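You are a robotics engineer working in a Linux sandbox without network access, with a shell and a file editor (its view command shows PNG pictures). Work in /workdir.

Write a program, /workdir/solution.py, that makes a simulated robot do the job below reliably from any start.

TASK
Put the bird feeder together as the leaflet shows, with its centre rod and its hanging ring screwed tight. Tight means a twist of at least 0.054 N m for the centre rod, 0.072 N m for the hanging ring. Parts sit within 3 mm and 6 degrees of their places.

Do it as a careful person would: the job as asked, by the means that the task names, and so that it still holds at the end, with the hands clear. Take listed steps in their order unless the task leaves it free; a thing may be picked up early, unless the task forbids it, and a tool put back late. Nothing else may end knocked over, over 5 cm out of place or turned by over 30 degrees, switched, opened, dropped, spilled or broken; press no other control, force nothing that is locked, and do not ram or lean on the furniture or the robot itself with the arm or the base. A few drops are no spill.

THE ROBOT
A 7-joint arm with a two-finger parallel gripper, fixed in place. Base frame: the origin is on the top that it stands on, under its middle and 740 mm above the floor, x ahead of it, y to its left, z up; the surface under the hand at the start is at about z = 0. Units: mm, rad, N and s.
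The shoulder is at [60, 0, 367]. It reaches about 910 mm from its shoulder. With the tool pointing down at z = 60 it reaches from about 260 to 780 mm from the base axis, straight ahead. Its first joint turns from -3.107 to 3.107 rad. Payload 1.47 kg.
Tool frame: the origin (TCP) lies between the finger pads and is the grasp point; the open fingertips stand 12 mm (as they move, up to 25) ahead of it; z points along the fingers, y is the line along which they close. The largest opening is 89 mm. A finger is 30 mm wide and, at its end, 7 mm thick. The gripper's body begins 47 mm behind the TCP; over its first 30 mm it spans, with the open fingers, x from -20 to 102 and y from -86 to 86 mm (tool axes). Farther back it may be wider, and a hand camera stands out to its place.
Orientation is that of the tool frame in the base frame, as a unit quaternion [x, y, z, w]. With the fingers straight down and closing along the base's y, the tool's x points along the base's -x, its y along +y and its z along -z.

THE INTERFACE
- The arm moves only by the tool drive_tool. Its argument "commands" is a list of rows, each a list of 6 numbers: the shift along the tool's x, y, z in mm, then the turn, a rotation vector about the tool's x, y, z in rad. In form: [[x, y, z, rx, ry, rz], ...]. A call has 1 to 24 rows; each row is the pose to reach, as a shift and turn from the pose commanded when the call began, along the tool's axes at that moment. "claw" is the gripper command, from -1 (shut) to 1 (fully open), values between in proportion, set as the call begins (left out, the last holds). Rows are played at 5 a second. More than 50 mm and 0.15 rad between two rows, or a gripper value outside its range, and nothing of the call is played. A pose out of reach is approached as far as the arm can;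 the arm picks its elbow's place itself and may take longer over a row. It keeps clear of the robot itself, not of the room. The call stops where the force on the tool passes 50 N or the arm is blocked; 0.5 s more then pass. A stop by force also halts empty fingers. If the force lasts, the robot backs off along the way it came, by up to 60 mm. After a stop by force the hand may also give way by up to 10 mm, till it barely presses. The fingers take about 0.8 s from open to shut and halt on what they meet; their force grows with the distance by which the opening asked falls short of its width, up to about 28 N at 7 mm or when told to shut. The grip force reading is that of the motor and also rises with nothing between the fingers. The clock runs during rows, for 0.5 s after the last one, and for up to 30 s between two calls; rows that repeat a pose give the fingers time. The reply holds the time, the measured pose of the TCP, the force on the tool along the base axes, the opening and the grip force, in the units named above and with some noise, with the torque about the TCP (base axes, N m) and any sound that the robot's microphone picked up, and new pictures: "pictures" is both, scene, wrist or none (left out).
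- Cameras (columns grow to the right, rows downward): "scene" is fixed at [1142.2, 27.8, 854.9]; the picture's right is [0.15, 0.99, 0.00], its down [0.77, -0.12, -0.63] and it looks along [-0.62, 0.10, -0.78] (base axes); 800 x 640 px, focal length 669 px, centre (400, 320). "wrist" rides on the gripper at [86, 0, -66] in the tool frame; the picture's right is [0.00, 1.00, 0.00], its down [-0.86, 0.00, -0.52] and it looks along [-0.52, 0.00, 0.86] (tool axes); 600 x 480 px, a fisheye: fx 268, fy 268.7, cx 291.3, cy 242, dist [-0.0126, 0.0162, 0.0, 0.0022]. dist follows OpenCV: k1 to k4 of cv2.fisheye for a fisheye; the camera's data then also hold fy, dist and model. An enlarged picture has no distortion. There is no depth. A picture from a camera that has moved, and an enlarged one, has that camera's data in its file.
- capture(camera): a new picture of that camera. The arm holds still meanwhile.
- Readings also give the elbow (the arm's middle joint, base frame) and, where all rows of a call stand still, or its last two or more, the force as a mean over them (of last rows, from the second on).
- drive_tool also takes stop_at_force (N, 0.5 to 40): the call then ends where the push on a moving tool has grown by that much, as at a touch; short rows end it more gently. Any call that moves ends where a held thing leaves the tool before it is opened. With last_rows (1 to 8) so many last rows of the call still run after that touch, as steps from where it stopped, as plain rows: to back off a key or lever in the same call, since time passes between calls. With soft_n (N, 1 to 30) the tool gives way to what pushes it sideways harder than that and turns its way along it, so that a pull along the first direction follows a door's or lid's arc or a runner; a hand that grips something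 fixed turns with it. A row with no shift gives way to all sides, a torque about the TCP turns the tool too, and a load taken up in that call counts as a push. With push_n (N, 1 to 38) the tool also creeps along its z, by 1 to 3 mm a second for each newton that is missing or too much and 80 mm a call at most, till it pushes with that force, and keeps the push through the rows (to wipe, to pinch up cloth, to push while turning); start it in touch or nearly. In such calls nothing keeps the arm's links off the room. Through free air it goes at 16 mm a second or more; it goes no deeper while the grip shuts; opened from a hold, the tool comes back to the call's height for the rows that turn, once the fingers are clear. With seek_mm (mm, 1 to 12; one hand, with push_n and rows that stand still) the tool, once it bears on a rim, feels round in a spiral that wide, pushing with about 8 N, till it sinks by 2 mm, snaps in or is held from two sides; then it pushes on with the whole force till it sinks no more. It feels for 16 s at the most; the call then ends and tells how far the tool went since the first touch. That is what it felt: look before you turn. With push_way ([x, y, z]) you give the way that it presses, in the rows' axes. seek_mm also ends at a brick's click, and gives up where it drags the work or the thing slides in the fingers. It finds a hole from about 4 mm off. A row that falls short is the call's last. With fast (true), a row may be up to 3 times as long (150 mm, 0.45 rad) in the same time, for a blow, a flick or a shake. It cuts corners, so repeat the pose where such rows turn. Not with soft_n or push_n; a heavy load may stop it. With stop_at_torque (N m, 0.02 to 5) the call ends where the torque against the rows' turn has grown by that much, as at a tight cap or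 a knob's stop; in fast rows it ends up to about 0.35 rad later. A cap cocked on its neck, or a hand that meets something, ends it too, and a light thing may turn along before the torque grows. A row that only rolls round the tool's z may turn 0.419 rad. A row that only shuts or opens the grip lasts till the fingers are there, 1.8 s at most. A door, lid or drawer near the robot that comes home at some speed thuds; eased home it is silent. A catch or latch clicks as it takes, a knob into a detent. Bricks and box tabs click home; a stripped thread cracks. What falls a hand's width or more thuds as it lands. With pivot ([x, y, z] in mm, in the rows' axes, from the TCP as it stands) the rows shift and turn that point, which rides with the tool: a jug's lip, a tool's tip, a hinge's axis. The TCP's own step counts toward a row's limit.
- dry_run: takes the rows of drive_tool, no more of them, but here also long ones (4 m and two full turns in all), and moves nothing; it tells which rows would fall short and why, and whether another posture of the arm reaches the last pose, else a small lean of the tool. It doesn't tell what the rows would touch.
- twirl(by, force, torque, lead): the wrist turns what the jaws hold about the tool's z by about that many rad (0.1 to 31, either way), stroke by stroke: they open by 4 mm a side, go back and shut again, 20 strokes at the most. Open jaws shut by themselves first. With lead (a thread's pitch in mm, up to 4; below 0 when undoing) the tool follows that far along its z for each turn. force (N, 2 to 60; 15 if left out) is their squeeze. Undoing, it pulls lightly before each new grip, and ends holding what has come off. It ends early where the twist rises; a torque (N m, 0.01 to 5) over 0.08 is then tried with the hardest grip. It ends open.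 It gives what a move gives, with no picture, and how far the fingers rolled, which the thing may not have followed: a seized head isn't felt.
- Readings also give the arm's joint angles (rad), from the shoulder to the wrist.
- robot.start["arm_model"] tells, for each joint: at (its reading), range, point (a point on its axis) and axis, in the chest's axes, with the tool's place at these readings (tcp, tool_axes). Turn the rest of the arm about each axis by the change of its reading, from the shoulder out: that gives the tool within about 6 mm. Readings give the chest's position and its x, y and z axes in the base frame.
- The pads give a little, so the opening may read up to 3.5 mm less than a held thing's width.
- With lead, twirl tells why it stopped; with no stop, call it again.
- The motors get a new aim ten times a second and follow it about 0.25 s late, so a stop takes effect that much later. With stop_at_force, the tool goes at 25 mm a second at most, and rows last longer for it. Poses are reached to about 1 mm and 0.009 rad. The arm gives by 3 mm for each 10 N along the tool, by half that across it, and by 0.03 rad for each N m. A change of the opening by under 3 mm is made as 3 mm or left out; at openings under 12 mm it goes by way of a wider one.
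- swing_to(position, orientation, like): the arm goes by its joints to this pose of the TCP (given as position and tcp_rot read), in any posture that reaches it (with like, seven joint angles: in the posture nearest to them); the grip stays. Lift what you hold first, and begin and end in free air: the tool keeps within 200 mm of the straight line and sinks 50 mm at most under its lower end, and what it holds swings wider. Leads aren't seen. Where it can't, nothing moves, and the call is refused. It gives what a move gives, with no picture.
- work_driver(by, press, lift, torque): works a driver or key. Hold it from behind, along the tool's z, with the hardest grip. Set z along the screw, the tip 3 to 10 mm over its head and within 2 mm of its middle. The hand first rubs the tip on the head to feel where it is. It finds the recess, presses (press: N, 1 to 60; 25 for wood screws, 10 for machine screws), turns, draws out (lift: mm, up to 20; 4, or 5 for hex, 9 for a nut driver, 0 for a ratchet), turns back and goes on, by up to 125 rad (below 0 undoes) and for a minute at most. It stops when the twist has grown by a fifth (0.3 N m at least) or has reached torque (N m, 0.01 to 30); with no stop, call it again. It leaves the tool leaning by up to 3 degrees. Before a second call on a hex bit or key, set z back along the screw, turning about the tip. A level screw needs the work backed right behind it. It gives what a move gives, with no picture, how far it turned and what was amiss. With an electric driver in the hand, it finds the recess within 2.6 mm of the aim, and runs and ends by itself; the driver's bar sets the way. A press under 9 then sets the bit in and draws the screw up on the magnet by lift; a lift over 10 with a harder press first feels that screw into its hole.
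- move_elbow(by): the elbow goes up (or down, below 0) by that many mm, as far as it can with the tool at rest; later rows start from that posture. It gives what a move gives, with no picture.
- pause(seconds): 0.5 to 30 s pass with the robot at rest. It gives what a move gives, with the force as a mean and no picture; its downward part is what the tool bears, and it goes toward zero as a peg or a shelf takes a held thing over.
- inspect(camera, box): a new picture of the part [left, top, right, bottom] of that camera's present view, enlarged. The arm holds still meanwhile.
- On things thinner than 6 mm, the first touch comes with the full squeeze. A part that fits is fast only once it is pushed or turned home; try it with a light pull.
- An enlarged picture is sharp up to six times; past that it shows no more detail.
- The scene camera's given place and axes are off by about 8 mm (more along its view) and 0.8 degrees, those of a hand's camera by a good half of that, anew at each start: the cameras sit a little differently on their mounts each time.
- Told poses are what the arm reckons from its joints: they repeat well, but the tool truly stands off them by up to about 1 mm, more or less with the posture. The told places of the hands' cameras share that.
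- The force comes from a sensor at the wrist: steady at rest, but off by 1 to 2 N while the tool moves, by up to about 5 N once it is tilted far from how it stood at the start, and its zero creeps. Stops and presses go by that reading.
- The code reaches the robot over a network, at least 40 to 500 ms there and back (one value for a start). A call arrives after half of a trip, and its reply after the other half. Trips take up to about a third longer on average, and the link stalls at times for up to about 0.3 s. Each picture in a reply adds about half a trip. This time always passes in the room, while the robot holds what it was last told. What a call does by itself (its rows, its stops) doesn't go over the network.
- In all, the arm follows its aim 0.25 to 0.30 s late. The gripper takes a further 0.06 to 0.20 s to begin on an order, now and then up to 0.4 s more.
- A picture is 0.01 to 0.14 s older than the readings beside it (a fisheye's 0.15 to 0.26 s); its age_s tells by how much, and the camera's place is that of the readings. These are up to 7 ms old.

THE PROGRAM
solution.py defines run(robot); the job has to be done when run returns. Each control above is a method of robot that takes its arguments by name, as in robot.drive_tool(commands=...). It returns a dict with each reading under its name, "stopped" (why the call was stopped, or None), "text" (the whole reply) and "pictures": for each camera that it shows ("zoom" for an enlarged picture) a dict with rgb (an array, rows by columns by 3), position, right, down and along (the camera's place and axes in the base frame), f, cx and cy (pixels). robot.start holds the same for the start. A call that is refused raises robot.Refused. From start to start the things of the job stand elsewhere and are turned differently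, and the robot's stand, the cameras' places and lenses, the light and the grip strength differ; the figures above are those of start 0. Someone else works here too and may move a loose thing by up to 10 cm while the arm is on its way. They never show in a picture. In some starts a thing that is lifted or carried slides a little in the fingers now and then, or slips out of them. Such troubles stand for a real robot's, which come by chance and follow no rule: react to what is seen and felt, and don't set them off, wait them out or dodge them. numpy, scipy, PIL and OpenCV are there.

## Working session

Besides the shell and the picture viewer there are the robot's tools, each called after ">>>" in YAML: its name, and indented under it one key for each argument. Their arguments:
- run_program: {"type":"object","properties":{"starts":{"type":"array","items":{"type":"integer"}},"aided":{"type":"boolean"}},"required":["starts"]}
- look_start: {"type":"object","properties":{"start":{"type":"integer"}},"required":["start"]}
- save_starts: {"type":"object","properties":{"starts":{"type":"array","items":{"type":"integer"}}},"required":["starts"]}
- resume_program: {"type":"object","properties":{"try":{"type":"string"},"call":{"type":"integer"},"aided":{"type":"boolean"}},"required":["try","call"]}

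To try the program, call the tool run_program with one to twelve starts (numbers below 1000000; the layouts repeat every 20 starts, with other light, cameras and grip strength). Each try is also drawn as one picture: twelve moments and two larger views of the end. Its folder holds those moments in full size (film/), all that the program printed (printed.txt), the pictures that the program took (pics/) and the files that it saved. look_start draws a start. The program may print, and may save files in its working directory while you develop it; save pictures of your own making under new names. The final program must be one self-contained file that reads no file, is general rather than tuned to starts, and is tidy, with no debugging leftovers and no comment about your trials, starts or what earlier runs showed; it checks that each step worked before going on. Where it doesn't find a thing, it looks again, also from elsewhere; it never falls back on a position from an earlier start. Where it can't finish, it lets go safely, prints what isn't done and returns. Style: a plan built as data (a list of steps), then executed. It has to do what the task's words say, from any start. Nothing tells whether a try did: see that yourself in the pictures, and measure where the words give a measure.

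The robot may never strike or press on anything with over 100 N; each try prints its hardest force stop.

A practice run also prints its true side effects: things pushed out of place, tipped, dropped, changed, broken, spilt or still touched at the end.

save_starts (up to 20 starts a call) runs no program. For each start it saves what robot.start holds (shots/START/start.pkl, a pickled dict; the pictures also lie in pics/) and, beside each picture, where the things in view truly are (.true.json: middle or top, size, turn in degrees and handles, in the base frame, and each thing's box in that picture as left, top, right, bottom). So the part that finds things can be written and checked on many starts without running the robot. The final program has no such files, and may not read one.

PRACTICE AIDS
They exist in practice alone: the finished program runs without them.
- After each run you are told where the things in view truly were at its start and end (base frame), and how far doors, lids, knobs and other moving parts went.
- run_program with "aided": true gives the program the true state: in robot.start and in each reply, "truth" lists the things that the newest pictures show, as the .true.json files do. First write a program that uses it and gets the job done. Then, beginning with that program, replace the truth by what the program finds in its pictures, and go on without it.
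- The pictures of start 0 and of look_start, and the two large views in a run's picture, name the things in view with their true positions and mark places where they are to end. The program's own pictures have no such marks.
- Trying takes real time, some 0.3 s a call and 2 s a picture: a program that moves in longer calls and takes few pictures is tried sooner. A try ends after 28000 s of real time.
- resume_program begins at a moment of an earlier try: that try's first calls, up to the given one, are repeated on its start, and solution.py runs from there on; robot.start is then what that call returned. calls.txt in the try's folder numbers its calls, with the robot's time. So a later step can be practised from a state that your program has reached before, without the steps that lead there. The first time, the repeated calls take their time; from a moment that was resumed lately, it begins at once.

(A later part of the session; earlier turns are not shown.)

>>> run_program:
  starts: [162,171,180,181,183,184,185,186,188,189,193,202]

```text
start 162: the program ran to its end; ended at 1251 s after 569 calls; force stops 0; side effects: none; picture: runs/034_start162/film.png
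truly, at the start (base frame, mm): feeder base middle [346.0, -337.0, 13.0], turned 0.0 degrees; seed cone middle [159.0, -405.0, 21.0], turned -2.0 degrees; grooved post middle [575.0, -385.0, 54.0], turned 0.0 degrees; clear pane middle [743.0, -170.0, 44.0], turned 0.0 degrees; perch middle [605.0, -170.0, 25.0], turned 0.0 degrees; grooved post middle [623.0, -385.0, 54.0], turned 0.0 degrees; clear pane middle [743.0, -217.0, 44.0], turned 0.0 degrees; perch middle [605.0, -217.0, 25.0], turned 0.0 degrees; grooved post middle [671.0, -385.0, 54.0], turned 0.0 degrees; clear pane middle [743.0, -264.0, 44.0], turned 0.0 degrees; perch middle [605.0, -264.0, 25.0], turned 0.0 degrees; grooved post middle [719.0, -385.0, 54.0], turned 0.0 degrees; clear pane middle [743.0, -311.0, 44.0], turned 0.0 degrees; perch middle [605.0, -311.0, 25.0], turned 0.0 degrees; top frame middle [28.0, -396.0, 16.0], turned -2.0 degrees; copper roof middle [134.0, -255.0, 24.0], turned -2.0 degrees
truly, at the end (base frame, mm): feeder base middle [348.0, -337.0, 13.0], turned 0.0 degrees; grooved post middle [388.0, -377.0, 58.0], turned -90.0 degrees; clear pane middle [348.0, -377.0, 66.0], turned -1.0 degrees; perch middle [348.0, -420.0, 29.0], turned -1.0 degrees; perch middle [348.0, -254.0, 29.0], turned 0.0 degrees; grooved post middle [388.0, -297.0, 58.0], turned -91.0 degrees; perch middle [265.0, -337.0, 29.0], turned -90.0 degrees; grooved post middle [308.0, -377.0, 58.0], turned -1.0 degrees; clear pane middle [388.0, -338.0, 66.0], turned -90.0 degrees; perch middle [431.0, -338.0, 29.0], turned -90.0 degrees; top frame middle [348.0, -337.0, 112.0], turned -1.0 degrees; copper roof middle [349.0, -337.0, 136.0], turned 33.0 degrees; rain washer middle [348.0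, -337.0, 159.0], turned 69.0 degrees; hanging ring middle [348.0, -337.0, 185.0], turned 41.0 degrees; feeder leaflet middle [419.0, -16.0, 133.0], turned -2.0 degrees; pane tray middle [673.0, -285.0, 15.0], turned 0.0 degrees
== survey call 26 real 152
== rod 1 call 103 real 401
== cone call 129 real 495
== post 1 call 151 real 558
== post 2 call 172 real 627
== post 3 call 194 real 699
== post 4 call 215 real 770
== pane 1 call 244 real 907
== pane 2 call 267 real 1016
== pane 3 call 291 real 1124
== pane 4 call 315 real 1255
== perch 1 call 337 real 1335
== perch 2 call 359 real 1418
== perch 3 call 380 real 1509
== perch 4 call 401 real 1598
== frame call 425 real 1733
== roof call 449 real 1868
== washer call 472 real 1984
== ring call 560 real 2616
review []
calls 569 pictures 136 real 2640 s cpu 284 s MB 377

start 171: the program ran to its end; ended at 1185 s after 570 calls; force stops 0; side effects: none; picture: runs/034_start171/film.png
truly, at the start (base frame, mm): feeder base middle [558.0, 57.0, 13.0], turned 132.0 degrees; seed cone middle [716.0, -44.0, 21.0], turned 135.0 degrees; grooved post middle [431.0, 255.0, 54.0], turned 135.0 degrees; clear pane middle [160.0, 221.0, 44.0], turned 135.0 degrees; perch middle [258.0, 124.0, 25.0], turned 135.0 degrees; grooved post middle [397.0, 289.0, 54.0], turned 135.0 degrees; clear pane middle [194.0, 255.0, 44.0], turned 135.0 degrees; perch middle [181.0, 140.0, 21.0], turned 137.0 degrees; grooved post middle [363.0, 323.0, 54.0], turned 135.0 degrees; clear pane middle [227.0, 288.0, 44.0], turned 135.0 degrees; perch middle [325.0, 190.0, 25.0], turned 135.0 degrees; grooved post middle [329.0, 356.0, 54.0], turned 135.0 degrees; clear pane middle [260.0, 321.0, 44.0], turned 135.0 degrees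; perch middle [358.0, 224.0, 25.0], turned 135.0 degrees; top frame middle [805.0, -141.0, 16.0], turned 135.0 degrees; copper roof middle [631.0, -171.0, 24.0], turned 135.0 degrees
truly, at the end (base frame, mm): feeder base middle [558.0, 57.0, 13.0], turned 132.0 degrees; grooved post middle [562.0, 114.0, 58.0], turned 131.0 degrees; clear pane middle [588.0, 84.0, 66.0], turned 132.0 degrees; perch middle [621.0, 112.0, 29.0], turned 132.0 degrees; grooved post middle [555.0, 0.0, 58.0], turned 132.0 degrees; perch middle [497.0, 2.0, 29.0], turned -48.0 degrees; clear pane middle [586.0, 27.0, 66.0], turned 42.0 degrees; perch middle [614.0, -5.0, 29.0], turned 42.0 degrees; grooved post middle [615.0, 54.0, 58.0], turned 132.0 degrees; clear pane middle [532.0, 87.0, 66.0], turned 42.0 degrees; perch middle [503.0, 119.0, 29.0], turned -138.0 degrees; top frame middle [558.0, 57.0, 112.0], turned 131.0 degrees; copper roof middle [558.0, 56.0, 136.0], turned 155.0 degrees; rain washer middle [558.0, 57.0, 159.0], turned -137.0 degrees; hanging ring middle [559.0, 57.0, 185.0], turned 86.0 degrees; pane tray middle [291.0, 253.0, 15.0], turned 135.0 degrees
== survey call 26 real 254
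== rod 1 call 99 real 461
== cone call 126 real 560
== post 1 call 147 real 620
== post 2 call 168 real 685
== post 3 call 190 real 746
== post 4 call 212 real 816
== pane 1 call 236 real 926
== pane 2 call 260 real 1033
== pane 3 call 284 real 1135
== pane 4 call 309 real 1243
== perch 1 call 333 real 1325
== perch 2 call 360 real 1430
== perch 3 call 383 real 1524
== perch 4 call 405 real 1625
== frame call 428 real 1734
== roof call 453 real 1846
== washer call 474 real 1960
== ring call 561 real 2598
review []
calls 570 pictures 133 real 2621 s cpu 291 s MB 347

start 180: the program ran to its end; ended at 1450 s after 606 calls; force stops 0; side effects: none; picture: runs/034_start180/film.png
truly, at the start (base frame, mm): feeder base middle [503.0, 42.0, 13.0], turned 139.0 degrees; seed cone middle [729.0, -30.0, 21.0], turned 133.0 degrees; grooved post middle [431.0, 255.0, 54.0], turned 135.0 degrees; clear pane middle [160.0, 221.0, 44.0], turned 135.0 degrees; perch middle [258.0, 124.0, 25.0], turned 135.0 degrees; grooved post middle [397.0, 289.0, 54.0], turned 135.0 degrees; clear pane middle [194.0, 255.0, 44.0], turned 135.0 degrees; perch middle [291.0, 157.0, 25.0], turned 135.0 degrees; grooved post middle [363.0, 323.0, 54.0], turned 135.0 degrees; clear pane middle [227.0, 288.0, 44.0], turned 135.0 degrees; perch middle [325.0, 190.0, 25.0], turned 135.0 degrees; grooved post middle [329.0, 356.0, 54.0], turned 135.0 degrees; clear pane middle [260.0, 321.0, 44.0], turned 135.0 degrees; perch middle [358.0, 224.0, 25.0], turned 135.0 degrees; top frame middle [815.0, -130.0, 16.0], turned 133.0 degrees; copper roof middle [640.0, -154.0, 24.0], turned 133.0 degrees
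truly, at the end (base frame, mm): feeder base middle [504.0, 41.0, 13.0], turned 140.0 degrees; grooved post middle [500.0, 98.0, 58.0], turned 140.0 degrees; clear pane middle [531.0, 72.0, 66.0], turned 140.0 degrees; perch middle [558.0, 104.0, 29.0], turned 139.0 degrees; grooved post middle [508.0, -15.0, 58.0], turned 49.0 degrees; perch middle [451.0, -22.0, 29.0], turned -41.0 degrees; clear pane middle [534.0, 15.0, 66.0], turned 49.0 degrees; perch middle [568.0, -13.0, 29.0], turned 50.0 degrees; grooved post middle [561.0, 46.0, 58.0], turned 140.0 degrees; clear pane middle [474.0, 67.0, 66.0], turned 49.0 degrees; perch middle [441.0, 96.0, 29.0], turned -131.0 degrees; top frame middle [504.0, 41.0, 112.0], turned -130.0 degrees; copper roof middle [504.0, 41.0, 136.0], turned 162.0 degrees; rain washer middle [504.0, 41.0, 159.0], turned 161.0 degrees; hanging ring middle [504.0, 42.0, 185.0], turned 177.0 degrees; pane tray middle [292.0, 254.0, 15.0], turned 135.0 degrees
== survey call 27 real 191
== rod 1 call 102 real 434
== cone call 128 real 534
== post 1 call 149 real 598
== post 2 call 170 real 670
== post 3 call 194 real 755
== post 4 call 215 real 834
== pane 1 call 240 real 963
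== pane 2 call 264 real 1081
== pane 3 call 288 real 1195
== pane 4 call 313 real 1335
== perch 1 call 339 real 1439
== perch 2 call 361 real 1530
== perch 3 call 384 real 1644
== perch 4 call 410 real 1753
== frame call 433 real 1878
== roof call 457 real 2012
washer: the part slipped out of the fingers
== washer call 510 real 2225
== ring call 597 real 2844
review []
calls 606 pictures 143 real 2871 s cpu 296 s MB 355

start 181: the program ran to its end; ended at 1495 s after 686 calls; force stops 0; side effects: none; picture: runs/034_start181/film.png
truly, at the start (base frame, mm): feeder base middle [578.0, 41.0, 13.0], turned 134.0 degrees; seed cone middle [786.0, -44.0, 21.0], turned 135.0 degrees; grooved post middle [502.0, 255.0, 54.0], turned 135.0 degrees; clear pane middle [231.0, 221.0, 44.0], turned 135.0 degrees; perch middle [329.0, 124.0, 25.0], turned 135.0 degrees; grooved post middle [468.0, 289.0, 54.0], turned 135.0 degrees; clear pane middle [264.0, 255.0, 44.0], turned 135.0 degrees; perch middle [362.0, 157.0, 25.0], turned 135.0 degrees; grooved post middle [404.0, 293.0, 18.0], turned 135.0 degrees; clear pane middle [298.0, 288.0, 44.0], turned 135.0 degrees; perch middle [448.0, 367.0, 13.0], turned -51.0 degrees; grooved post middle [400.0, 356.0, 54.0], turned 135.0 degrees; clear pane middle [331.0, 321.0, 44.0], turned 135.0 degrees; perch middle [428.0, 224.0, 25.0], turned 135.0 degrees; top frame middle [876.0, -141.0, 16.0], turned 135.0 degrees; copper roof middle [701.0, -171.0, 24.0], turned 135.0 degrees
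truly, at the end (base frame, mm): feeder base middle [579.0, 39.0, 13.0], turned 132.0 degrees; grooved post middle [581.0, 96.0, 58.0], turned 132.0 degrees; clear pane middle [608.0, 66.0, 66.0], turned -47.0 degrees; perch middle [640.0, 95.0, 29.0], turned 132.0 degrees; perch middle [517.0, -17.0, 29.0], turned -48.0 degrees; grooved post middle [635.0, 37.0, 58.0], turned -137.0 degrees; perch middle [635.0, -22.0, 29.0], turned -138.0 degrees; grooved post middle [522.0, 42.0, 58.0], turned 132.0 degrees; clear pane middle [552.0, 69.0, 66.0], turned 42.0 degrees; perch middle [523.0, 101.0, 29.0], turned -138.0 degrees; top frame middle [579.0, 39.0, 112.0], turned -137.0 degrees; copper roof middle [579.0, 39.0, 136.0], turned 141.0 degrees; rain washer middle [579.0, 39.0, 159.0], turned 124.0 degrees; hanging ring middle [579.0, 40.0, 185.0], turned 166.0 degrees; pane tray middle [362.0, 253.0, 15.0], turned 135.0 degrees; feeder leaflet middle [413.0, -201.0, 133.0], turned 130.0 degrees
== survey call 26 real 318
== rod 1 call 97 real 515
== cone call 124 real 623
== post 1 call 146 real 687
== post 2 call 167 real 754
post 3: no grip is in reach
== post 3 call 203 real 899
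== post 4 call 257 real 1110
== pane 1 call 282 real 1225
== pane 2 call 307 real 1342
== pane 3 call 331 real 1475
== pane 4 call 356 real 1620
== perch 1 call 379 real 1708
== perch 2 call 475 real 2161
== perch 3 call 498 real 2236
== perch 4 call 522 real 2307
== frame call 545 real 2393
== roof call 568 real 2472
== washer call 589 real 2543
== ring call 676 real 3066
review []
calls 685 pictures 166 real 3089 s cpu 455 s MB 346

start 183: the program ran to its end; ended at 1178 s after 576 calls; force stops 0; side effects: none; picture: runs/034_start183/film.png
truly, at the start (base frame, mm): feeder base middle [571.0, 108.0, 13.0], turned 132.0 degrees; seed cone middle [801.0, 42.0, 21.0], turned 128.0 degrees; grooved post middle [502.0, 325.0, 54.0], turned 135.0 degrees; clear pane middle [231.0, 292.0, 44.0], turned 135.0 degrees; perch middle [329.0, 195.0, 25.0], turned 135.0 degrees; grooved post middle [468.0, 359.0, 54.0], turned 135.0 degrees; clear pane middle [264.0, 325.0, 44.0], turned 135.0 degrees; perch middle [362.0, 228.0, 25.0], turned 135.0 degrees; grooved post middle [434.0, 393.0, 54.0], turned 135.0 degrees; clear pane middle [298.0, 359.0, 44.0], turned 135.0 degrees; perch middle [395.0, 261.0, 25.0], turned 135.0 degrees; grooved post middle [400.0, 427.0, 54.0], turned 135.0 degrees; clear pane middle [331.0, 392.0, 44.0], turned 135.0 degrees; perch middle [428.0, 294.0, 25.0], turned 135.0 degrees; top frame middle [878.0, -65.0, 16.0], turned 128.0 degrees; copper roof middle [701.0, -74.0, 24.0], turned 128.0 degrees
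truly, at the end (base frame, mm): feeder base middle [571.0, 108.0, 13.0], turned 132.0 degrees; grooved post middle [574.0, 164.0, 58.0], turned 132.0 degrees; clear pane middle [601.0, 135.0, 66.0], turned -48.0 degrees; perch middle [633.0, 163.0, 29.0], turned 132.0 degrees; grooved post middle [568.0, 51.0, 58.0], turned 132.0 degrees; perch middle [510.0, 51.0, 29.0], turned -48.0 degrees; grooved post middle [514.0, 111.0, 58.0], turned 132.0 degrees; clear pane middle [598.0, 79.0, 66.0], turned 42.0 degrees; perch middle [627.0, 46.0, 29.0], turned 42.0 degrees; grooved post middle [627.0, 105.0, 58.0], turned 132.0 degrees; clear pane middle [545.0, 137.0, 66.0], turned 42.0 degrees; perch middle [515.0, 169.0, 29.0], turned -138.0 degrees; top frame middle [571.0, 108.0, 112.0], turned 42.0 degrees; copper roof middle [571.0, 107.0, 136.0], turned 152.0 degrees; rain washer middle [571.0, 107.0, 159.0], turned 154.0 degrees; hanging ring middle [571.0, 107.0, 185.0], turned 160.0 degrees
== survey call 27 real 159
== rod 1 call 99 real 379
== cone call 126 real 482
== post 1 call 146 real 540
== post 2 call 167 real 604
== post 3 call 190 real 670
== post 4 call 211 real 740
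== pane 1 call 236 real 837
== pane 2 call 261 real 954
== pane 3 call 285 real 1076
== pane 4 call 310 real 1190
== perch 1 call 336 real 1270
== perch 2 call 358 real 1350
== perch 3 call 381 real 1448
== perch 4 call 407 real 1553
== frame call 431 real 1670
== roof call 456 real 1788
== washer call 477 real 1878
== ring call 566 real 2483
review []
calls 575 pictures 133 real 2508 s cpu 275 s MB 343

start 184: the program ran to its end; ended at 1293 s after 570 calls; force stops 0; side effects: none; picture: runs/034_start184/film.png
truly, at the start (base frame, mm): feeder base middle [550.0, 34.0, 13.0], turned 132.0 degrees; seed cone middle [716.0, -44.0, 21.0], turned 135.0 degrees; grooved post middle [431.0, 255.0, 54.0], turned 135.0 degrees; clear pane middle [160.0, 221.0, 44.0], turned 135.0 degrees; perch middle [258.0, 124.0, 25.0], turned 135.0 degrees; grooved post middle [397.0, 289.0, 54.0], turned 135.0 degrees; clear pane middle [194.0, 255.0, 44.0], turned 135.0 degrees; perch middle [291.0, 157.0, 25.0], turned 135.0 degrees; grooved post middle [363.0, 323.0, 54.0], turned 135.0 degrees; clear pane middle [227.0, 288.0, 44.0], turned 135.0 degrees; perch middle [237.0, 69.0, 21.0], turned -39.0 degrees; grooved post middle [329.0, 356.0, 54.0], turned 135.0 degrees; clear pane middle [260.0, 321.0, 44.0], turned 135.0 degrees; perch middle [358.0, 224.0, 25.0], turned 135.0 degrees; top frame middle [805.0, -141.0, 16.0], turned 135.0 degrees; copper roof middle [631.0, -171.0, 24.0], turned 135.0 degrees
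truly, at the end (base frame, mm): feeder base middle [550.0, 33.0, 13.0], turned 132.0 degrees; grooved post middle [553.0, 90.0, 58.0], turned 131.0 degrees; clear pane middle [580.0, 60.0, 66.0], turned 132.0 degrees; perch middle [612.0, 88.0, 29.0], turned 132.0 degrees; grooved post middle [547.0, -23.0, 58.0], turned 132.0 degrees; perch middle [488.0, -22.0, 29.0], turned -48.0 degrees; clear pane middle [577.0, 3.0, 66.0], turned 42.0 degrees; perch middle [606.0, -29.0, 29.0], turned -138.0 degrees; grooved post middle [607.0, 30.0, 58.0], turned 132.0 degrees; clear pane middle [524.0, 63.0, 66.0], turned 42.0 degrees; perch middle [495.0, 95.0, 29.0], turned -138.0 degrees; top frame middle [550.0, 33.0, 112.0], turned 131.0 degrees; copper roof middle [550.0, 33.0, 136.0], turned 149.0 degrees; rain washer middle [550.0, 33.0, 159.0], turned 139.0 degrees; hanging ring middle [550.0, 34.0, 185.0], turned 160.0 degrees; pane tray middle [291.0, 253.0, 15.0], turned 135.0 degrees
== survey call 26 real 220
== rod 1 call 98 real 438
== cone call 124 real 534
== post 1 call 145 real 601
== post 2 call 166 real 669
== post 3 call 189 real 743
== post 4 call 210 real 818
== pane 1 call 234 real 931
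== pane 2 call 258 real 1033
== pane 3 call 282 real 1149
== pane 4 call 306 real 1278
== perch 1 call 329 real 1355
== perch 2 call 352 real 1451
== perch 3 call 380 real 1589
== perch 4 call 402 real 1687
== frame call 425 real 1820
== roof call 450 real 1945
== washer call 471 real 2039
== ring call 561 real 2649
review []
calls 570 pictures 133 real 2674 s cpu 274 s MB 361

start 185: the program ran to its end; ended at 1192 s after 481 calls; force stops 0; side effects: none; picture: runs/034_start185/film.png
truly, at the start (base frame, mm): feeder base middle [426.0, 63.0, 13.0], turned 38.0 degrees; seed cone middle [382.0, -157.0, 21.0], turned 46.0 degrees; grooved post middle [679.0, 134.0, 54.0], turned 45.0 degrees; clear pane middle [646.0, 405.0, 44.0], turned 45.0 degrees; perch middle [569.0, 434.0, 5.0], turned -124.0 degrees; grooved post middle [713.0, 168.0, 54.0], turned 45.0 degrees; clear pane middle [679.0, 372.0, 44.0], turned 45.0 degrees; perch middle [581.0, 274.0, 25.0], turned 45.0 degrees; grooved post middle [747.0, 202.0, 54.0], turned 45.0 degrees; clear pane middle [712.0, 339.0, 44.0], turned 45.0 degrees; perch middle [614.0, 241.0, 25.0], turned 45.0 degrees; grooved post middle [781.0, 236.0, 54.0], turned 45.0 degrees; clear pane middle [745.0, 305.0, 44.0], turned 45.0 degrees; perch middle [648.0, 208.0, 25.0], turned 45.0 degrees; top frame middle [287.0, -249.0, 16.0], turned 46.0 degrees; copper roof middle [254.0, -75.0, 24.0], turned 46.0 degrees
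truly, at the end (base frame, mm): feeder base middle [426.0, 63.0, 13.0], turned 38.0 degrees; seed cone middle [425.0, 64.0, 25.0], turned 79.0 degrees; grooved post middle [432.0, 119.0, 58.0], turned 38.0 degrees; clear pane middle [646.0, 405.0, 44.0], turned 45.0 degrees; perch middle [569.0, 434.0, 5.0], turned -124.0 degrees; grooved post middle [419.0, 7.0, 58.0], turned 38.0 degrees; clear pane middle [679.0, 372.0, 44.0], turned 45.0 degrees; perch middle [581.0, 274.0, 25.0], turned 45.0 degrees; grooved post middle [369.0, 70.0, 58.0], turned 39.0 degrees; clear pane middle [712.0, 339.0, 44.0], turned 45.0 degrees; perch middle [614.0, 241.0, 25.0], turned 45.0 degrees; grooved post middle [482.0, 56.0, 58.0], turned 128.0 degrees; clear pane middle [450.0, 31.0, 66.0], turned 38.0 degrees; perch middle [648.0, 208.0, 25.0], turned 45.0 degrees; top frame middle [287.0, -249.0, 16.0], turned 46.0 degrees; copper roof middle [254.0, -75.0, 24.0], turned 46.0 degrees
== survey call 26 real 258
== rod 1 call 101 real 477
== cone call 127 real 589
== post 1 call 147 real 648
== post 2 call 167 real 716
== post 3 call 188 real 789
== post 4 call 210 real 864
pane 1: the part slipped out of the fingers
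pane 1: the part is not where it was seen
pane 1: the fingers did not close on the part
pane 1: the fingers did not close on the part
pane 1: the fingers did not close on the part
pane 1: the fingers did not close on the part
pane 1: the fingers did not close on the part
pane 1: the fingers did not close on the part
pane 1: the fingers did not close on the part
pane 1: the fingers did not close on the part
pane 1: the fingers did not close on the part
pane 1: the fingers did not close on the part
pane 1: the fingers did not close on the part
pane 1: the fingers did not close on the part
pane 1: the fingers did not close on the part
pane 1: the fingers did not close on the part
pane 1: the fingers did not close on the part
pane 1: the fingers did not close on the part
pane 1: the fingers did not close on the part
pane 1: the fingers did not close on the part
Traceback (most recent call last):
  File "solution.py", line 2277, in run
    (dev_main if 'dev_main' in globals() else _run)(_Robot(robot))
    ~~~~~~~~~~~~~~~~~~~~~~~~~~~~~~~~~~~~~~~~~~~~~~~^^^^^^^^^^^^^^^
  File "solution.py", line 2301, in dev_main
    job.fit(step); _save(job, step.name)
    ~~~~~~~^^^^^^
  File "solution.py", line 2205, in fit
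    raise Trouble(f"the {name} could not be fitted")
<run_path>.Trouble: the pane 1 could not be fitted
calls 481 pictures 114 real 2471 s cpu 595 s MB 429

start 186: the program ran to its end; ended at 1228 s after 598 calls; force stops 0; side effects: none; picture: runs/034_start186/film.png
truly, at the start (base frame, mm): feeder base middle [594.0, 37.0, 13.0], turned 132.0 degrees; seed cone middle [786.0, -44.0, 21.0], turned 135.0 degrees; grooved post middle [488.0, 245.0, 54.0], turned 131.0 degrees; clear pane middle [215.0, 233.0, 44.0], turned 131.0 degrees; perch middle [305.0, 128.0, 25.0], turned 131.0 degrees; grooved post middle [457.0, 281.0, 54.0], turned 131.0 degrees; clear pane middle [251.0, 263.0, 44.0], turned 131.0 degrees; perch middle [341.0, 158.0, 25.0], turned 131.0 degrees; grooved post middle [425.0, 318.0, 54.0], turned 131.0 degrees; clear pane middle [287.0, 294.0, 44.0], turned 131.0 degrees; perch middle [376.0, 189.0, 25.0], turned 131.0 degrees; grooved post middle [394.0, 354.0, 54.0], turned 131.0 degrees; clear pane middle [322.0, 324.0, 44.0], turned 131.0 degrees; perch middle [412.0, 219.0, 25.0], turned 131.0 degrees; top frame middle [876.0, -141.0, 16.0], turned 135.0 degrees; copper roof middle [701.0, -171.0, 24.0], turned 135.0 degrees
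truly, at the end (base frame, mm): feeder base middle [594.0, 36.0, 13.0], turned 131.0 degrees; seed cone middle [594.0, 36.0, 25.0], turned -23.0 degrees; grooved post middle [597.0, 93.0, 58.0], turned 132.0 degrees; clear pane middle [624.0, 63.0, 66.0], turned -49.0 degrees; perch middle [656.0, 91.0, 29.0], turned 131.0 degrees; perch middle [531.0, -18.0, 29.0], turned -49.0 degrees; grooved post middle [537.0, 40.0, 58.0], turned 132.0 degrees; grooved post middle [650.0, 33.0, 58.0], turned 131.0 degrees; clear pane middle [568.0, 66.0, 66.0], turned 42.0 degrees; perch middle [539.0, 99.0, 29.0], turned -138.0 degrees; top frame middle [594.0, 36.0, 112.0], turned -138.0 degrees; copper roof middle [594.0, 36.0, 136.0], turned 169.0 degrees; rain washer middle [594.0, 36.0, 159.0], turned -162.0 degrees; hanging ring middle [594.0, 36.0, 185.0], turned 168.0 degrees; pane tray middle [348.0, 254.0, 15.0], turned 131.0 degrees; feeder leaflet middle [372.0, -163.0, 133.0], turned 135.0 degrees
== survey call 27 real 199
== rod 1 call 99 real 400
== cone call 126 real 505
== post 1 call 147 real 564
== post 2 call 168 real 628
== post 3 call 190 real 697
== post 4 call 211 real 765
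== pane 1 call 235 real 858
== pane 2 call 259 real 967
== pane 3 call 283 real 1065
== pane 4 call 308 real 1197
== perch 1 call 332 real 1279
== perch 2 call 354 real 1369
== perch 3 call 382 real 1474
== perch 4 call 412 real 1603
== frame call 435 real 1745
roof: the fingers did not close on the part
roof: the part is not where it was seen
== roof call 478 real 1906
== washer call 499 real 1998
== ring call 588 real 2607
review []
calls 597 pictures 137 real 2631 s cpu 291 s MB 379

start 188: the program ran to its end; ended at 1365 s after 647 calls; force stops 0; side effects: none; picture: runs/034_start188/film.png
truly, at the start (base frame, mm): feeder base middle [553.0, 12.0, 13.0], turned 134.0 degrees; seed cone middle [787.0, -32.0, 21.0], turned 137.0 degrees; grooved post middle [502.0, 255.0, 54.0], turned 135.0 degrees; clear pane middle [231.0, 221.0, 44.0], turned 135.0 degrees; perch middle [329.0, 124.0, 25.0], turned 135.0 degrees; grooved post middle [468.0, 289.0, 54.0], turned 135.0 degrees; clear pane middle [264.0, 255.0, 44.0], turned 135.0 degrees; perch middle [362.0, 157.0, 25.0], turned 135.0 degrees; grooved post middle [434.0, 323.0, 54.0], turned 135.0 degrees; clear pane middle [298.0, 288.0, 44.0], turned 135.0 degrees; perch middle [224.0, 104.0, 5.0], turned 131.0 degrees; grooved post middle [400.0, 356.0, 54.0], turned 135.0 degrees; clear pane middle [331.0, 321.0, 44.0], turned 135.0 degrees; perch middle [428.0, 224.0, 25.0], turned 135.0 degrees; top frame middle [881.0, -125.0, 16.0], turned 137.0 degrees; copper roof middle [708.0, -162.0, 24.0], turned 137.0 degrees
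truly, at the end (base frame, mm): feeder base middle [554.0, 12.0, 13.0], turned 133.0 degrees; grooved post middle [556.0, 68.0, 58.0], turned 133.0 degrees; clear pane middle [584.0, 39.0, 66.0], turned -47.0 degrees; perch middle [615.0, 68.0, 29.0], turned 133.0 degrees; grooved post middle [553.0, -45.0, 58.0], turned 43.0 degrees; perch middle [494.0, -45.0, 29.0], turned -47.0 degrees; clear pane middle [582.0, -17.0, 66.0], turned 43.0 degrees; perch middle [611.0, -49.0, 29.0], turned -137.0 degrees; grooved post middle [611.0, 10.0, 58.0], turned 133.0 degrees; clear pane middle [527.0, 41.0, 66.0], turned 43.0 degrees; perch middle [498.0, 72.0, 29.0], turned -137.0 degrees; top frame middle [555.0, 11.0, 112.0], turned -136.0 degrees; copper roof middle [555.0, 11.0, 136.0], turned 142.0 degrees; rain washer middle [555.0, 11.0, 159.0], turned -163.0 degrees; hanging ring middle [555.0, 12.0, 185.0], turned 174.0 degrees; pane tray middle [362.0, 253.0, 15.0], turned 135.0 degrees
== survey call 26 real 231
== rod 1 call 103 real 443
== cone call 129 real 539
== post 1 call 149 real 598
== post 2 call 170 real 665
== post 3 call 193 real 735
== post 4 call 214 real 804
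== pane 1 call 239 real 907
== pane 2 call 263 real 1019
== pane 3 call 287 real 1133
== pane 4 call 312 real 1253
== perch 1 call 335 real 1338
== perch 2 call 434 real 1827
== perch 3 call 457 real 1933
== perch 4 call 481 real 2031
== frame call 504 real 2145
== roof call 528 real 2224
== washer call 549 real 2297
== ring call 636 real 2839
review []
calls 645 pictures 156 real 2863 s cpu 362 s MB 343

start 189: the program ran to its end; ended at 1644 s after 738 calls; force stops 0; side effects: none; picture: runs/034_start189/film.png
truly, at the start (base frame, mm): feeder base middle [419.0, 65.0, 13.0], turned 43.0 degrees; seed cone middle [381.0, -156.0, 21.0], turned 46.0 degrees; grooved post middle [679.0, 134.0, 54.0], turned 45.0 degrees; clear pane middle [646.0, 405.0, 44.0], turned 45.0 degrees; perch middle [548.0, 308.0, 25.0], turned 45.0 degrees; grooved post middle [713.0, 168.0, 54.0], turned 45.0 degrees; clear pane middle [679.0, 372.0, 44.0], turned 45.0 degrees; perch middle [581.0, 274.0, 25.0], turned 45.0 degrees; grooved post middle [747.0, 202.0, 54.0], turned 45.0 degrees; clear pane middle [712.0, 339.0, 44.0], turned 45.0 degrees; perch middle [614.0, 241.0, 25.0], turned 45.0 degrees; grooved post middle [781.0, 236.0, 54.0], turned 45.0 degrees; clear pane middle [745.0, 305.0, 44.0], turned 45.0 degrees; perch middle [648.0, 208.0, 25.0], turned 45.0 degrees; top frame middle [286.0, -248.0, 16.0], turned 46.0 degrees; copper roof middle [252.0, -74.0, 24.0], turned 46.0 degrees
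truly, at the end (base frame, mm): feeder base middle [420.0, 65.0, 13.0], turned 42.0 degrees; seed cone middle [420.0, 65.0, 25.0], turned 82.0 degrees; grooved post middle [424.0, 121.0, 58.0], turned 42.0 degrees; clear pane middle [394.0, 95.0, 66.0], turned 41.0 degrees; perch middle [483.0, 120.0, 29.0], turned -49.0 degrees; grooved post middle [417.0, 8.0, 58.0], turned 42.0 degrees; clear pane middle [447.0, 35.0, 66.0], turned 41.0 degrees; perch middle [358.0, 9.0, 29.0], turned -48.0 degrees; grooved post middle [364.0, 68.0, 58.0], turned 42.0 degrees; perch middle [475.0, 2.0, 29.0], turned 42.0 degrees; grooved post middle [477.0, 61.0, 58.0], turned 131.0 degrees; clear pane middle [390.0, 38.0, 66.0], turned 132.0 degrees; perch middle [365.0, 127.0, 29.0], turned 41.0 degrees; top frame middle [420.0, 65.0, 112.0], turned 132.0 degrees; copper roof middle [421.0, 65.0, 136.0], turned 78.0 degrees; rain washer middle [421.0, 65.0, 159.0], turned 119.0 degrees
== survey call 26 real 187
== rod 1 call 103 real 406
== cone call 129 real 505
== post 1 call 149 real 565
== post 2 call 169 real 626
== post 3 call 190 real 701
== post 4 call 212 real 779
pane 1: the part slipped out of the fingers
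pane 1: no grip is in reach
== pane 1 call 287 real 1163
pane 2: no grip is in reach
== pane 2 call 321 real 1344
pane 3: the part slipped out of the fingers
== pane 3 call 454 real 2264
== pane 4 call 478 real 2374
== perch 1 call 503 real 2451
== perch 2 call 525 real 2523
== perch 3 call 545 real 2590
== perch 4 call 567 real 2656
== frame call 592 real 2737
== roof call 616 real 2824
== washer call 639 real 2902
== ring call 729 real 3467
review []
calls 738 pictures 180 real 3491 s cpu 574 s MB 439

start 193: the program ran to its end; ended at 1374 s after 636 calls; force stops 0; side effects: none; picture: runs/034_start193/film.png
truly, at the start (base frame, mm): feeder base middle [412.0, 70.0, 13.0], turned 43.0 degrees; seed cone middle [383.0, -154.0, 21.0], turned 48.0 degrees; grooved post middle [682.0, 133.0, 54.0], turned 48.0 degrees; clear pane middle [636.0, 401.0, 44.0], turned 48.0 degrees; perch middle [543.0, 299.0, 25.0], turned 48.0 degrees; grooved post middle [715.0, 168.0, 54.0], turned 48.0 degrees; clear pane middle [671.0, 370.0, 44.0], turned 48.0 degrees; perch middle [578.0, 268.0, 25.0], turned 48.0 degrees; grooved post middle [747.0, 203.0, 54.0], turned 48.0 degrees; clear pane middle [706.0, 338.0, 44.0], turned 48.0 degrees; perch middle [613.0, 236.0, 25.0], turned 48.0 degrees; grooved post middle [779.0, 239.0, 54.0], turned 48.0 degrees; clear pane middle [741.0, 307.0, 44.0], turned 48.0 degrees; perch middle [527.0, 321.0, 25.0], turned 47.0 degrees; top frame middle [290.0, -248.0, 16.0], turned 48.0 degrees; copper roof middle [252.0, -75.0, 24.0], turned 48.0 degrees
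truly, at the end (base frame, mm): feeder base middle [413.0, 71.0, 13.0], turned 42.0 degrees; grooved post middle [416.0, 127.0, 58.0], turned 42.0 degrees; clear pane middle [442.0, 97.0, 66.0], turned -48.0 degrees; perch middle [474.0, 126.0, 29.0], turned -48.0 degrees; grooved post middle [409.0, 14.0, 58.0], turned 42.0 degrees; perch middle [351.0, 15.0, 29.0], turned -49.0 degrees; grooved post middle [356.0, 74.0, 58.0], turned 42.0 degrees; clear pane middle [439.0, 40.0, 66.0], turned 42.0 degrees; perch middle [468.0, 9.0, 29.0], turned 42.0 degrees; grooved post middle [469.0, 68.0, 58.0], turned 132.0 degrees; clear pane middle [386.0, 101.0, 66.0], turned 43.0 degrees; perch middle [357.0, 133.0, 29.0], turned 42.0 degrees; top frame middle [413.0, 71.0, 112.0], turned 132.0 degrees; copper roof middle [413.0, 71.0, 136.0], turned 79.0 degrees; rain washer middle [413.0, 71.0, 159.0], turned 125.0 degrees; hanging ring middle [413.0, 71.0, 185.0], turned -4.0 degrees
== survey call 26 real 188
== rod 1 call 99 real 418
== cone call 125 real 511
== post 1 call 146 real 569
== post 2 call 166 real 629
== post 3 call 187 real 695
== post 4 call 209 real 762
== pane 1 call 257 real 986
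== pane 2 call 279 real 1085
== pane 3 call 302 real 1210
== pane 4 call 336 real 1398
== perch 1 call 359 real 1492
== perch 2 call 381 real 1579
== perch 3 call 405 real 1688
== perch 4 call 426 real 1791
== frame call 451 real 1901
== roof call 476 real 2027
washer: the lift was stopped: stopped in row 5: the held thing left the tool; the commanded pose is now the measured one
washer: the part slipped out of the fingers
== washer call 532 real 2241
== ring call 627 real 2845
review []
calls 636 pictures 153 real 2870 s cpu 340 s MB 370

start 202: the simulator could not run this start; take another
```

```bash
cd /workdir; grep -v "above\|loose\|merits" runs/034_start185/dbg.log | awk '/== post 4/{f=1} f' | awk '!($3=="study" && $6<0.6)' | cut -c1-170 | head -60
```

```text
#210 p49 !! == post 4 call 210 real 864
#210 p49 plan pane 1 base grip 6 [737.18 295.71  94.8   45.55]
#215 p51 follow rack 0.82 [-0.18  0.85  0.88  0.03]
#218 p51 gap 2.9 [ 0.3  1.4 -1.6]
#223 p53 follow base 0.89 [-0.51  0.37 -0.08  0.07]
#224 p54 side view 0.95 [0.06 1.05 1.04] [3.29 7.54 3.86]
#224 p54 load 0.96 [-0.65 -0.2   0.6 ] [ 0.1  -0.34  0.18] ['1.00/104', '0.94/126']
#228 p54 lower [0.41 1.   3.62] [ 0.2  1.4 -1.6]
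#233 p56 follow base 0.95 [0.02 0.33 0.02 0.12]
#233 p56 plan pane 1 final grip 3 [455.9   36.14 114.01  38.24]
#238 p58 follow base 0.84 [-0.27  0.39  0.32 -0.02]
#241 p58 gap 2.9 [ 1.5 -1.7 -1. ]
#242 p58 !! pane 1: the part slipped out of the fingers
#249 p60 follow base 0.77 [ 0.24 -0.8  -0.09 -0.06]
#249 p60 spot pane 1 0.43 [313.75 106.96   5.7  -45.37  90.93]
#255 p62 follow base 0.80 [0.45 0.17 0.1  0.02]
#255 p62 spot pane 1 0.43 [313.75 106.96   5.7  -45.37  90.93]
#261 p64 follow tray 0.86 [ 0.05  0.87 -0.09  0.01]
#261 p64 spot pane 1 0.52 [ 469.33 -154.85   14.78  -43.88  102.53]
#267 p66 follow rack 0.79 [ 0.12 -0.27  1.04  0.08]
#267 p66 spot pane 1 0.52 [ 469.33 -154.85   14.78  -43.88  102.53]
#276 p69 !! pane 1: the part is not where it was seen
#282 p71 follow tray 1.00 [-1.97 -3.22  0.89 -0.01]
#282 p71 spot pane 1 0.48 [ 472.51 -162.34   11.33  135.98   94.91]
#288 p73 follow tray 0.96 [ 2.23  2.5   0.01 -0.07]
#288 p73 spot pane 1 0.48 [ 472.51 -162.34   11.33  135.98   94.91]
#294 p75 follow base 0.76 [ 0.02  0.03 -0.03 -0.03]
#294 p75 spot pane 1 0.64 [744.78 305.68   4.01  45.83   1.35]
#300 p77 follow rack 0.78 [-0.77  0.3   0.86 -0.03]
#300 p77 spot pane 1 0.64 [744.78 305.68   4.01  45.83   1.35]
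#300 p77 plan pane 1 base grip 6 [737.81 295.43  94.78  45.34]
#305 p79 follow rack 0.83 [ 0.29 -0.51  0.94 -0.14]
#308 p79 gap 0.0 [ 0.   1.5 -1.9]
#311 p79 !! pane 1: the fingers did not close on the part
#311 p79 plan pane 1 base grip 0 [742.06 299.96  92.62  44.13]
#315 p81 follow rack 0.86 [ 0.36 -0.17  0.8   0.12]
#318 p81 gap 0.0 [-0.6  2.1 -2.7]
#321 p81 !! pane 1: the fingers did not close on the part
#321 p81 plan pane 1 base grip 6 [737.74 294.61  94.12  44.59]
#325 p83 follow rack 0.84 [ 0.03  0.15  0.89 -0.01]
#328 p83 gap 0.0 [ 0.   1.6 -1.9]
#331 p83 !! pane 1: the fingers did not close on the part
#331 p83 plan pane 1 base grip 0 [742.74 298.83  91.9   43.67]
#335 p85 follow rack 0.86 [-0.02  0.1   0.55 -0.08]
#338 p85 gap 0.0 [-0.5  1.9 -2.5]
#341 p85 !! pane 1: the fingers did not close on the part
#341 p85 plan pane 1 base grip 6 [739.06 293.92  93.65  44.05]
#345 p87 follow rack 0.82 [-0.5   0.1   0.88  0.03]
#348 p87 gap 0.0 [ 0.   1.4 -1.7]
#351 p87 !! pane 1: the fingers did not close on the part
#351 p87 plan pane 1 base grip 0 [743.7  298.2   91.41  42.92]
#355 p89 follow rack 0.84 [ 0.83 -0.39  0.62  0.04]
#358 p89 gap 0.0 [-0.5  2.1 -2.5]
#361 p89 !! pane 1: the fingers did not close on the part
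#361 p89 plan pane 1 base grip 6 [740.2  292.7   93.09  43.92]
#365 p91 follow rack 0.81 [-0.24  0.13  0.71 -0.01]
#368 p91 gap 0.0 [ 0.2  1.4 -1.7]
#371 p91 !! pane 1: the fingers did not close on the part
#371 p91 plan pane 1 base grip 0 [745.22 296.9   90.85  42.37]
#375 p93 follow rack 0.85 [ 0.32 -0.24  0.59  0.13]
```

```bash
cd /workdir; for r in 034_start185 034_start189 034_start180 034_start193 029_start143 029_start141; do echo == $r; grep -n -B3 "left the tool" runs/$r/calls.log | cut -c1-250; done
```

```text
== 034_start185
239-239 drive_tool {} 1 [-0.23 -0.2  21.82  0.    0.   -0.  ] -> 526.8 [476.1, 52.3, 145.3] f [1.4, -2.0, -0.8] m [0.2, 0.21, -0.24] gap 12.8 q [ 0.31  0.6  -0.05  1.78 -0.24  1.41 -0.29] [] 3.7s
240-240 drive_tool {'stop_at_force': 7} 12 [-0.01 -0.04 40.07  0.    0.   -0.  ] -> 529.9 [455.6, 36.7, 114.4] f [1.5, -1.9, -0.7] m [0.18, 0.22, -0.25] gap 12.8 q [ 0.3   0.6  -0.06  1.9  -0.25  1.29 -0.28] [] 2.6s
241-241 drive_tool {'claw': -1.0} 2 [0. 0. 0. 0. 0. 0.] -> 531.4 [455.7, 36.8, 114.5] f [1.5, -1.7, -1.0] m [0.13, 0.24, -0.22] gap 2.9 q [ 0.3   0.6  -0.06  1.9  -0.25  1.29 -0.28] ['mean force: [1.56, -1.82, -0.88]'] 2.9s
242:242 drive_tool {'stop_at_force': 14} 21 [-61.06  -0.3  -73.03  -0.    -0.     0.  ] -> 533.3 [455.4, 36.3, 146.5] f [1.6, -1.9, -0.9] m [0.17, 0.25, -0.25] gap 0.0 q [ 0.3   0.53 -0.05  1.9  -0.25  1.36 -0.29] ['stopped in row 7: the held thing l
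== 034_start189
219-219 drive_tool {'stop_at_force': 7} 11 [ 0.08 -0.02 39.99 -0.   -0.    0.  ] -> 438.3 [734.8, 294.9, 93.6] f [0.1, -0.3, 0.8] m [-0.01, 0.06, 0.0] gap 13.2 q [ 0.29  1.    0.14  1.37  0.23  0.36 -0.64] [] 2.3s
220-220 drive_tool {'claw': -1.0} 2 [0. 0. 0. 0. 0. 0.] -> 439.9 [735.1, 295.3, 94.0] f [-0.1, -0.3, 0.8] m [-0.01, 0.03, -0.01] gap 2.9 q [ 0.29  1.    0.14  1.37  0.23  0.36 -0.64] ['mean force: [-0.01, -0.22, 0.67]'] 2.3s
221-221 drive_tool {'stop_at_force': 14} 7 [ 11.06   0.18 -22.47   0.     0.    -0.  ] -> 442.0 [735.5, 295.5, 118.9] f [0.2, 0.0, 0.2] m [-0.02, 0.07, 0.0] gap 2.9 q [ 0.29  0.95  0.13  1.39  0.23  0.4  -0.63] [] 3.8s
222:222 swing_to {'position': [435.2799869020626, 25.261860789342826, 218.4567415682643]} 0  -> 443.4 [703.6, 221.5, 171.7] f [1.7, -1.9, 3.1] m [-0.05, 0.22, 0.07] gap 0.0 q [ 0.21  0.67  0.12  1.71  0.41  0.37 -0.87] ['stopped: the held thing left 
--
375-375 drive_tool {'stop_at_force': 7} 11 [-0.06 -0.   39.98 -0.   -0.    0.  ] -> 829.2 [487.2, -112.4, 22.7] f [0.7, -0.4, 0.8] m [-0.03, 0.1, 0.08] gap 80.9 q [-0.68  0.83  0.15  1.91  0.66  0.99  0.48] [] 2.3s
376-376 drive_tool {'claw': -1.0} 2 [0. 0. 0. 0. 0. 0.] -> 831.1 [487.7, -113.6, 23.9] f [-0.6, -1.1, 4.4] m [-0.06, 0.28, 0.12] gap 70.8 q [-0.68  0.83  0.15  1.9   0.65  1.    0.49] ['mean force: [-0.28, -1.1, 3.54]'] 2.9s
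377-377 drive_tool {'stop_at_force': 14} 5 [-10.59  -0.53 -11.74  -0.    -0.     0.  ] -> 832.7 [487.9, -113.1, 39.0] f [0.9, -0.3, 0.7] m [-0.05, 0.12, 0.1] gap 70.8 q [-0.68  0.79  0.15  1.92  0.65  1.02  0.5 ] [] 2.9s
378:378 drive_tool {} 4 [-78.38  -0.2  -77.3    0.    -0.    -0.  ] -> 834.6 [488.2, -113.8, 149.4] f [0.6, -0.7, 0.9] m [-0.01, 0.09, 0.05] gap 0.0 q [-0.69  0.52  0.14  1.99  0.63  1.19  0.6 ] ['heard: thud', 'stopped in row 4: the held thing left 
== 034_start180
== 034_start193
482-482 drive_tool {} 1 [-1.32 -1.62 22.66  0.   -0.    0.  ] -> 1028.4 [207.8, -210.0, 68.9] f [0.5, 0.3, 0.0] m [-0.05, 0.06, 0.04] gap 40.2 q [-0.92  0.27 -0.05  2.61  0.05  0.7   0.  ] [] 1.0s
483-483 drive_tool {'stop_at_force': 7} 11 [-0.01  0.03 39.94 -0.    0.    0.  ] -> 1031.2 [198.8, -195.4, 33.1] f [0.1, 0.3, 0.5] m [-0.06, -0.01, 0.03] gap 40.2 q [-0.96  0.38  0.    2.64  0.04  0.56  0.01] [] 2.2s
484-484 drive_tool {'claw': -0.3707865168539326} 2 [0. 0. 0. 0. 0. 0.] -> 1032.7 [198.8, -195.5, 33.2] f [0.1, 0.3, 0.8] m [-0.08, 0.0, 0.04] gap 28.7 q [-0.96  0.38  0.    2.64  0.04  0.56  0.01] ['mean force: [0.1, 0.33, 0.81]'] 1.9s
485:485 drive_tool {'stop_at_force': 14} 5 [ -6.56  -0.06 -13.65  -0.     0.    -0.  ] -> 1034.6 [198.8, -195.5, 48.1] f [0.2, 0.3, 0.4] m [-0.07, 0.02, 0.04] gap 27.6 q [-0.96  0.32 -0.    2.66  0.04  0.6   0.01] ['stopped in row 5: the held thing l
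== 029_start143
220-220 drive_tool {} 1 [-0.05 -1.16 21.65 -0.    0.01 -0.  ] -> 469.3 [306.3, 415.6, 123.2] f [-0.9, 2.2, 0.1] m [-0.23, -0.09, -0.08] gap 13.1 q [ 1.31  0.61 -0.04  1.88 -0.65  1.12 -0.65] [] 3.0s
221-221 drive_tool {'stop_at_force': 7} 12 [-0.08  0.04 40.11 -0.   -0.    0.  ] -> 472.5 [325.8, 396.8, 92.4] f [-1.3, 1.9, 0.2] m [-0.21, -0.13, -0.04] gap 13.1 q [ 1.28  0.65 -0.06  1.93 -0.69  1.02 -0.62] [] 3.2s
222-222 drive_tool {'claw': -1.0} 2 [0. 0. 0. 0. 0. 0.] -> 474.1 [325.7, 396.9, 92.4] f [-1.2, 2.0, 0.2] m [-0.2, -0.14, -0.03] gap 2.9 q [ 1.28  0.65 -0.06  1.93 -0.69  1.02 -0.62] ['mean force: [-1.24, 1.99, 0.27]'] 2.8s
223:223 drive_tool {'stop_at_force': 14} 7 [-16.58   0.17 -19.04  -0.     0.     0.  ] -> 476.3 [326.3, 397.3, 117.1] f [-0.9, 1.6, 0.6] m [-0.14, -0.05, -0.05] gap 0.0 q [ 1.28  0.59 -0.05  1.94 -0.68  1.06 -0.65] ['stopped in row 7: the held thing 
== 029_start141
```

```bash
cd /workdir; grep -v "above\|loose\|merits" runs/034_start189/dbg.log | awk '/== post 4/{f=1} /== pane 3/{f=0} f' | awk '!($3=="study" && $6<0.7)' | grep -v "follow\|side view" | cut -c1-150 | head -90
```

```text
#212 p49 !! == post 4 call 212 real 779
#212 p49 plan pane 1 base grip 8 [735.78 295.22  94.47  45.  ]
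#220 p51 gap 2.9 [-0.1 -0.3  0.8]
#222 p51 !! pane 1: the part slipped out of the fingers
#228 p53 spot pane 1 0.90 [ 796.16  230.79   20.48 -125.14   99.41]
#238 p56 study pane 1 0.98 [ 731.09  275.61    6.81 -125.08   79.93] [763.43 253.13  13.81] True
#238 p56 study pane 1 0.98 [ 731.09  275.62    6.81 -125.08   79.92] [763.43 253.14  13.81] True
#238 p56 !! pane 1: no grip is in reach
#238 p56 plan pane 1 base grip 6 [637.47 395.83  94.8   45.01]
#246 p58 gap 2.9 [ 0.7 -0.6  0.4]
#253 p61 load 0.92 [-2.66  3.95 -0.21] [ 0.23 -0.07  0.51] ['0.94/134', '0.90/117']
#257 p61 lower [ 0.01  0.18 -0.78] [0.3 0.1 0.4]
#262 p63 plan pane 1 final grip 3 [452.28  40.1  113.64  41.76]
#270 p65 gap 2.9 [ 0.  -0.4  0. ]
#278 p68 load 0.92 [-0.2  -0.72 -0.2 ] [-0.12 -0.33  0.08] ['0.92/165', '0.92/116']
#282 p68 lower [ 0.65 -0.03  0.56] [0.  0.1 0.3]
#287 p70 !! == pane 1 call 287 real 1163
#296 p73 study pane 2 0.97 [ 731.11  275.6     6.72 -125.09   80.05] [763.46 253.12  13.63] True
#296 p73 study pane 2 0.97 [ 731.11  275.6     6.72 -125.09   80.05] [763.47 253.12  13.63] True
#296 p73 !! pane 2: no grip is in reach
#296 p73 plan pane 2 final grip 6 [670.11 363.64  94.8   44.84]
#305 p75 gap 2.9 [ 0.2 -0.1  0.3]
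#312 p78 load 0.94 [-1.35  0.21 -0.02] [ 0.13 -0.4  -0.11] ['0.98/137', '0.89/114']
#316 p78 lower [0.15 0.32 3.36] [-0.5 -0.2  1.9]
#321 p80 !! == pane 2 call 321 real 1344
#330 p83 study pane 3 0.97 [ 731.11  275.54    6.8  -125.09   80.15] [763.48 253.07  13.65] True
#330 p83 study pane 3 0.97 [ 731.11  275.54    6.8  -125.09   80.15] [763.48 253.06  13.64] True
#330 p83 plan pane 3 None grip 20 [764.12 253.47  35.09 146.2 ]
#335 p84 confirm pane 3 0.65 [-0.02  0.11  0.    0.03]
#338 p84 gap 70.8 [ 0.3 -0.2  0.8]
#346 p86 load 0.74 [-0.21 -0.37 -0.09] [-0.58  0.25  0.63] ['0.90/193', '0.55/164']
#348 p86 lower [ 0.14 -0.23  0.95] [ 0.  -0.3  1.3]
#360 p89 study pane 3 0.86 [487.46 -53.     1.82 179.98  89.99] [487.44 -93.     1.82] True
#360 p89 study pane 3 0.86 [487.46 -53.     1.81 179.98  89.99] [487.45 -93.     1.82] True
#369 p92 study pane 3 0.88 [487.47 -52.97   1.79 180.    90.  ] [487.47 -92.97   1.79] True
#369 p92 study pane 3 0.87 [487.47 -52.96   1.79 180.    90.  ] [487.47 -92.96   1.79] True
#369 p92 plan pane 3 rack grip 14 [ 487.44 -112.87   23.07  -89.91]
#373 p93 confirm pane 3 0.68 [  -0.45    0.2    -0.04 -359.91]
#376 p93 gap 70.8 [-0.6 -1.1  4.4]
#378 p93 !! pane 3: the part slipped out of the fingers
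#384 p95 spot pane 3 0.97 [507.3  -69.65   1.51 -10.36  89.16]
#393 p98 study pane 3 0.85 [507.39 -70.32   1.59 -10.36  90.15] [ 500.19 -109.66    1.48] True
#393 p98 study pane 3 0.85 [507.39 -70.32   1.6  -10.36  90.16] [ 500.2  -109.67    1.49] True
#393 p98 study pane 3 0.85 [507.39 -70.32   1.59 -10.36  90.15] [ 500.19 -109.67    1.48] True
#393 p98 study pane 3 0.85 [ 493.   -149.02    1.39  169.64   89.86] [ 500.19 -109.67    1.48] True
#393 p98 study pane 3 0.85 [ 493.   -149.01    1.39  169.64   89.85] [ 500.2  -109.67    1.49] True
#393 p98 study pane 3 0.84 [507.4  -70.32   1.59 169.64  90.15] [ 500.2  -109.67    1.49] True
#393 p98 study pane 3 0.85 [507.39 -70.32   1.59 -10.36  90.15] [ 500.2  -109.66    1.49] True
#393 p98 study pane 3 0.85 [507.39 -70.31   1.59 -10.36  90.16] [ 500.2  -109.66    1.48] True
#393 p98 plan pane 3 rack grip 15 [ 496.62 -129.3    22.71   79.61]
#397 p99 confirm pane 3 0.97 [-0.17  0.41  0.01  0.14]
#400 p99 gap 70.8 [ 2.  -1.6  4. ]
#408 p102 load 0.89 [5.32 4.87 0.01] [-0.2  -0.11 -0.63] ['0.94/192', '0.84/179']
#408 p102 replan (False, 'rack')
#413 p105 load 0.88 [-0.35  0.21  0.1 ] [-0.04 -0.08 -0.04] ['0.91/196', '0.84/180']
#416 p105 lower [1.07 0.42 0.19] [ 0.2 -0.3  1.5]
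#421 p107 plan pane 3 final grip 6 [669.68 362.98  94.55  45.06]
#430 p109 gap 2.9 [ 0.4 -0.2  1.1]
#438 p112 load 0.88 [-2.68  5.34 -0.22] [-0.01  0.2   1.38] ['0.82/126', '0.92/153']
#438 p112 replan (True, 'base')
#445 p115 load 0.84 [ 0.19  0.62 -0.05] [0.12 0.02 1.78] ['0.81/129', '0.86/151']
#449 p115 lower [0.84 0.28 2.85] [ 0.4 -0.6  0.8]
```

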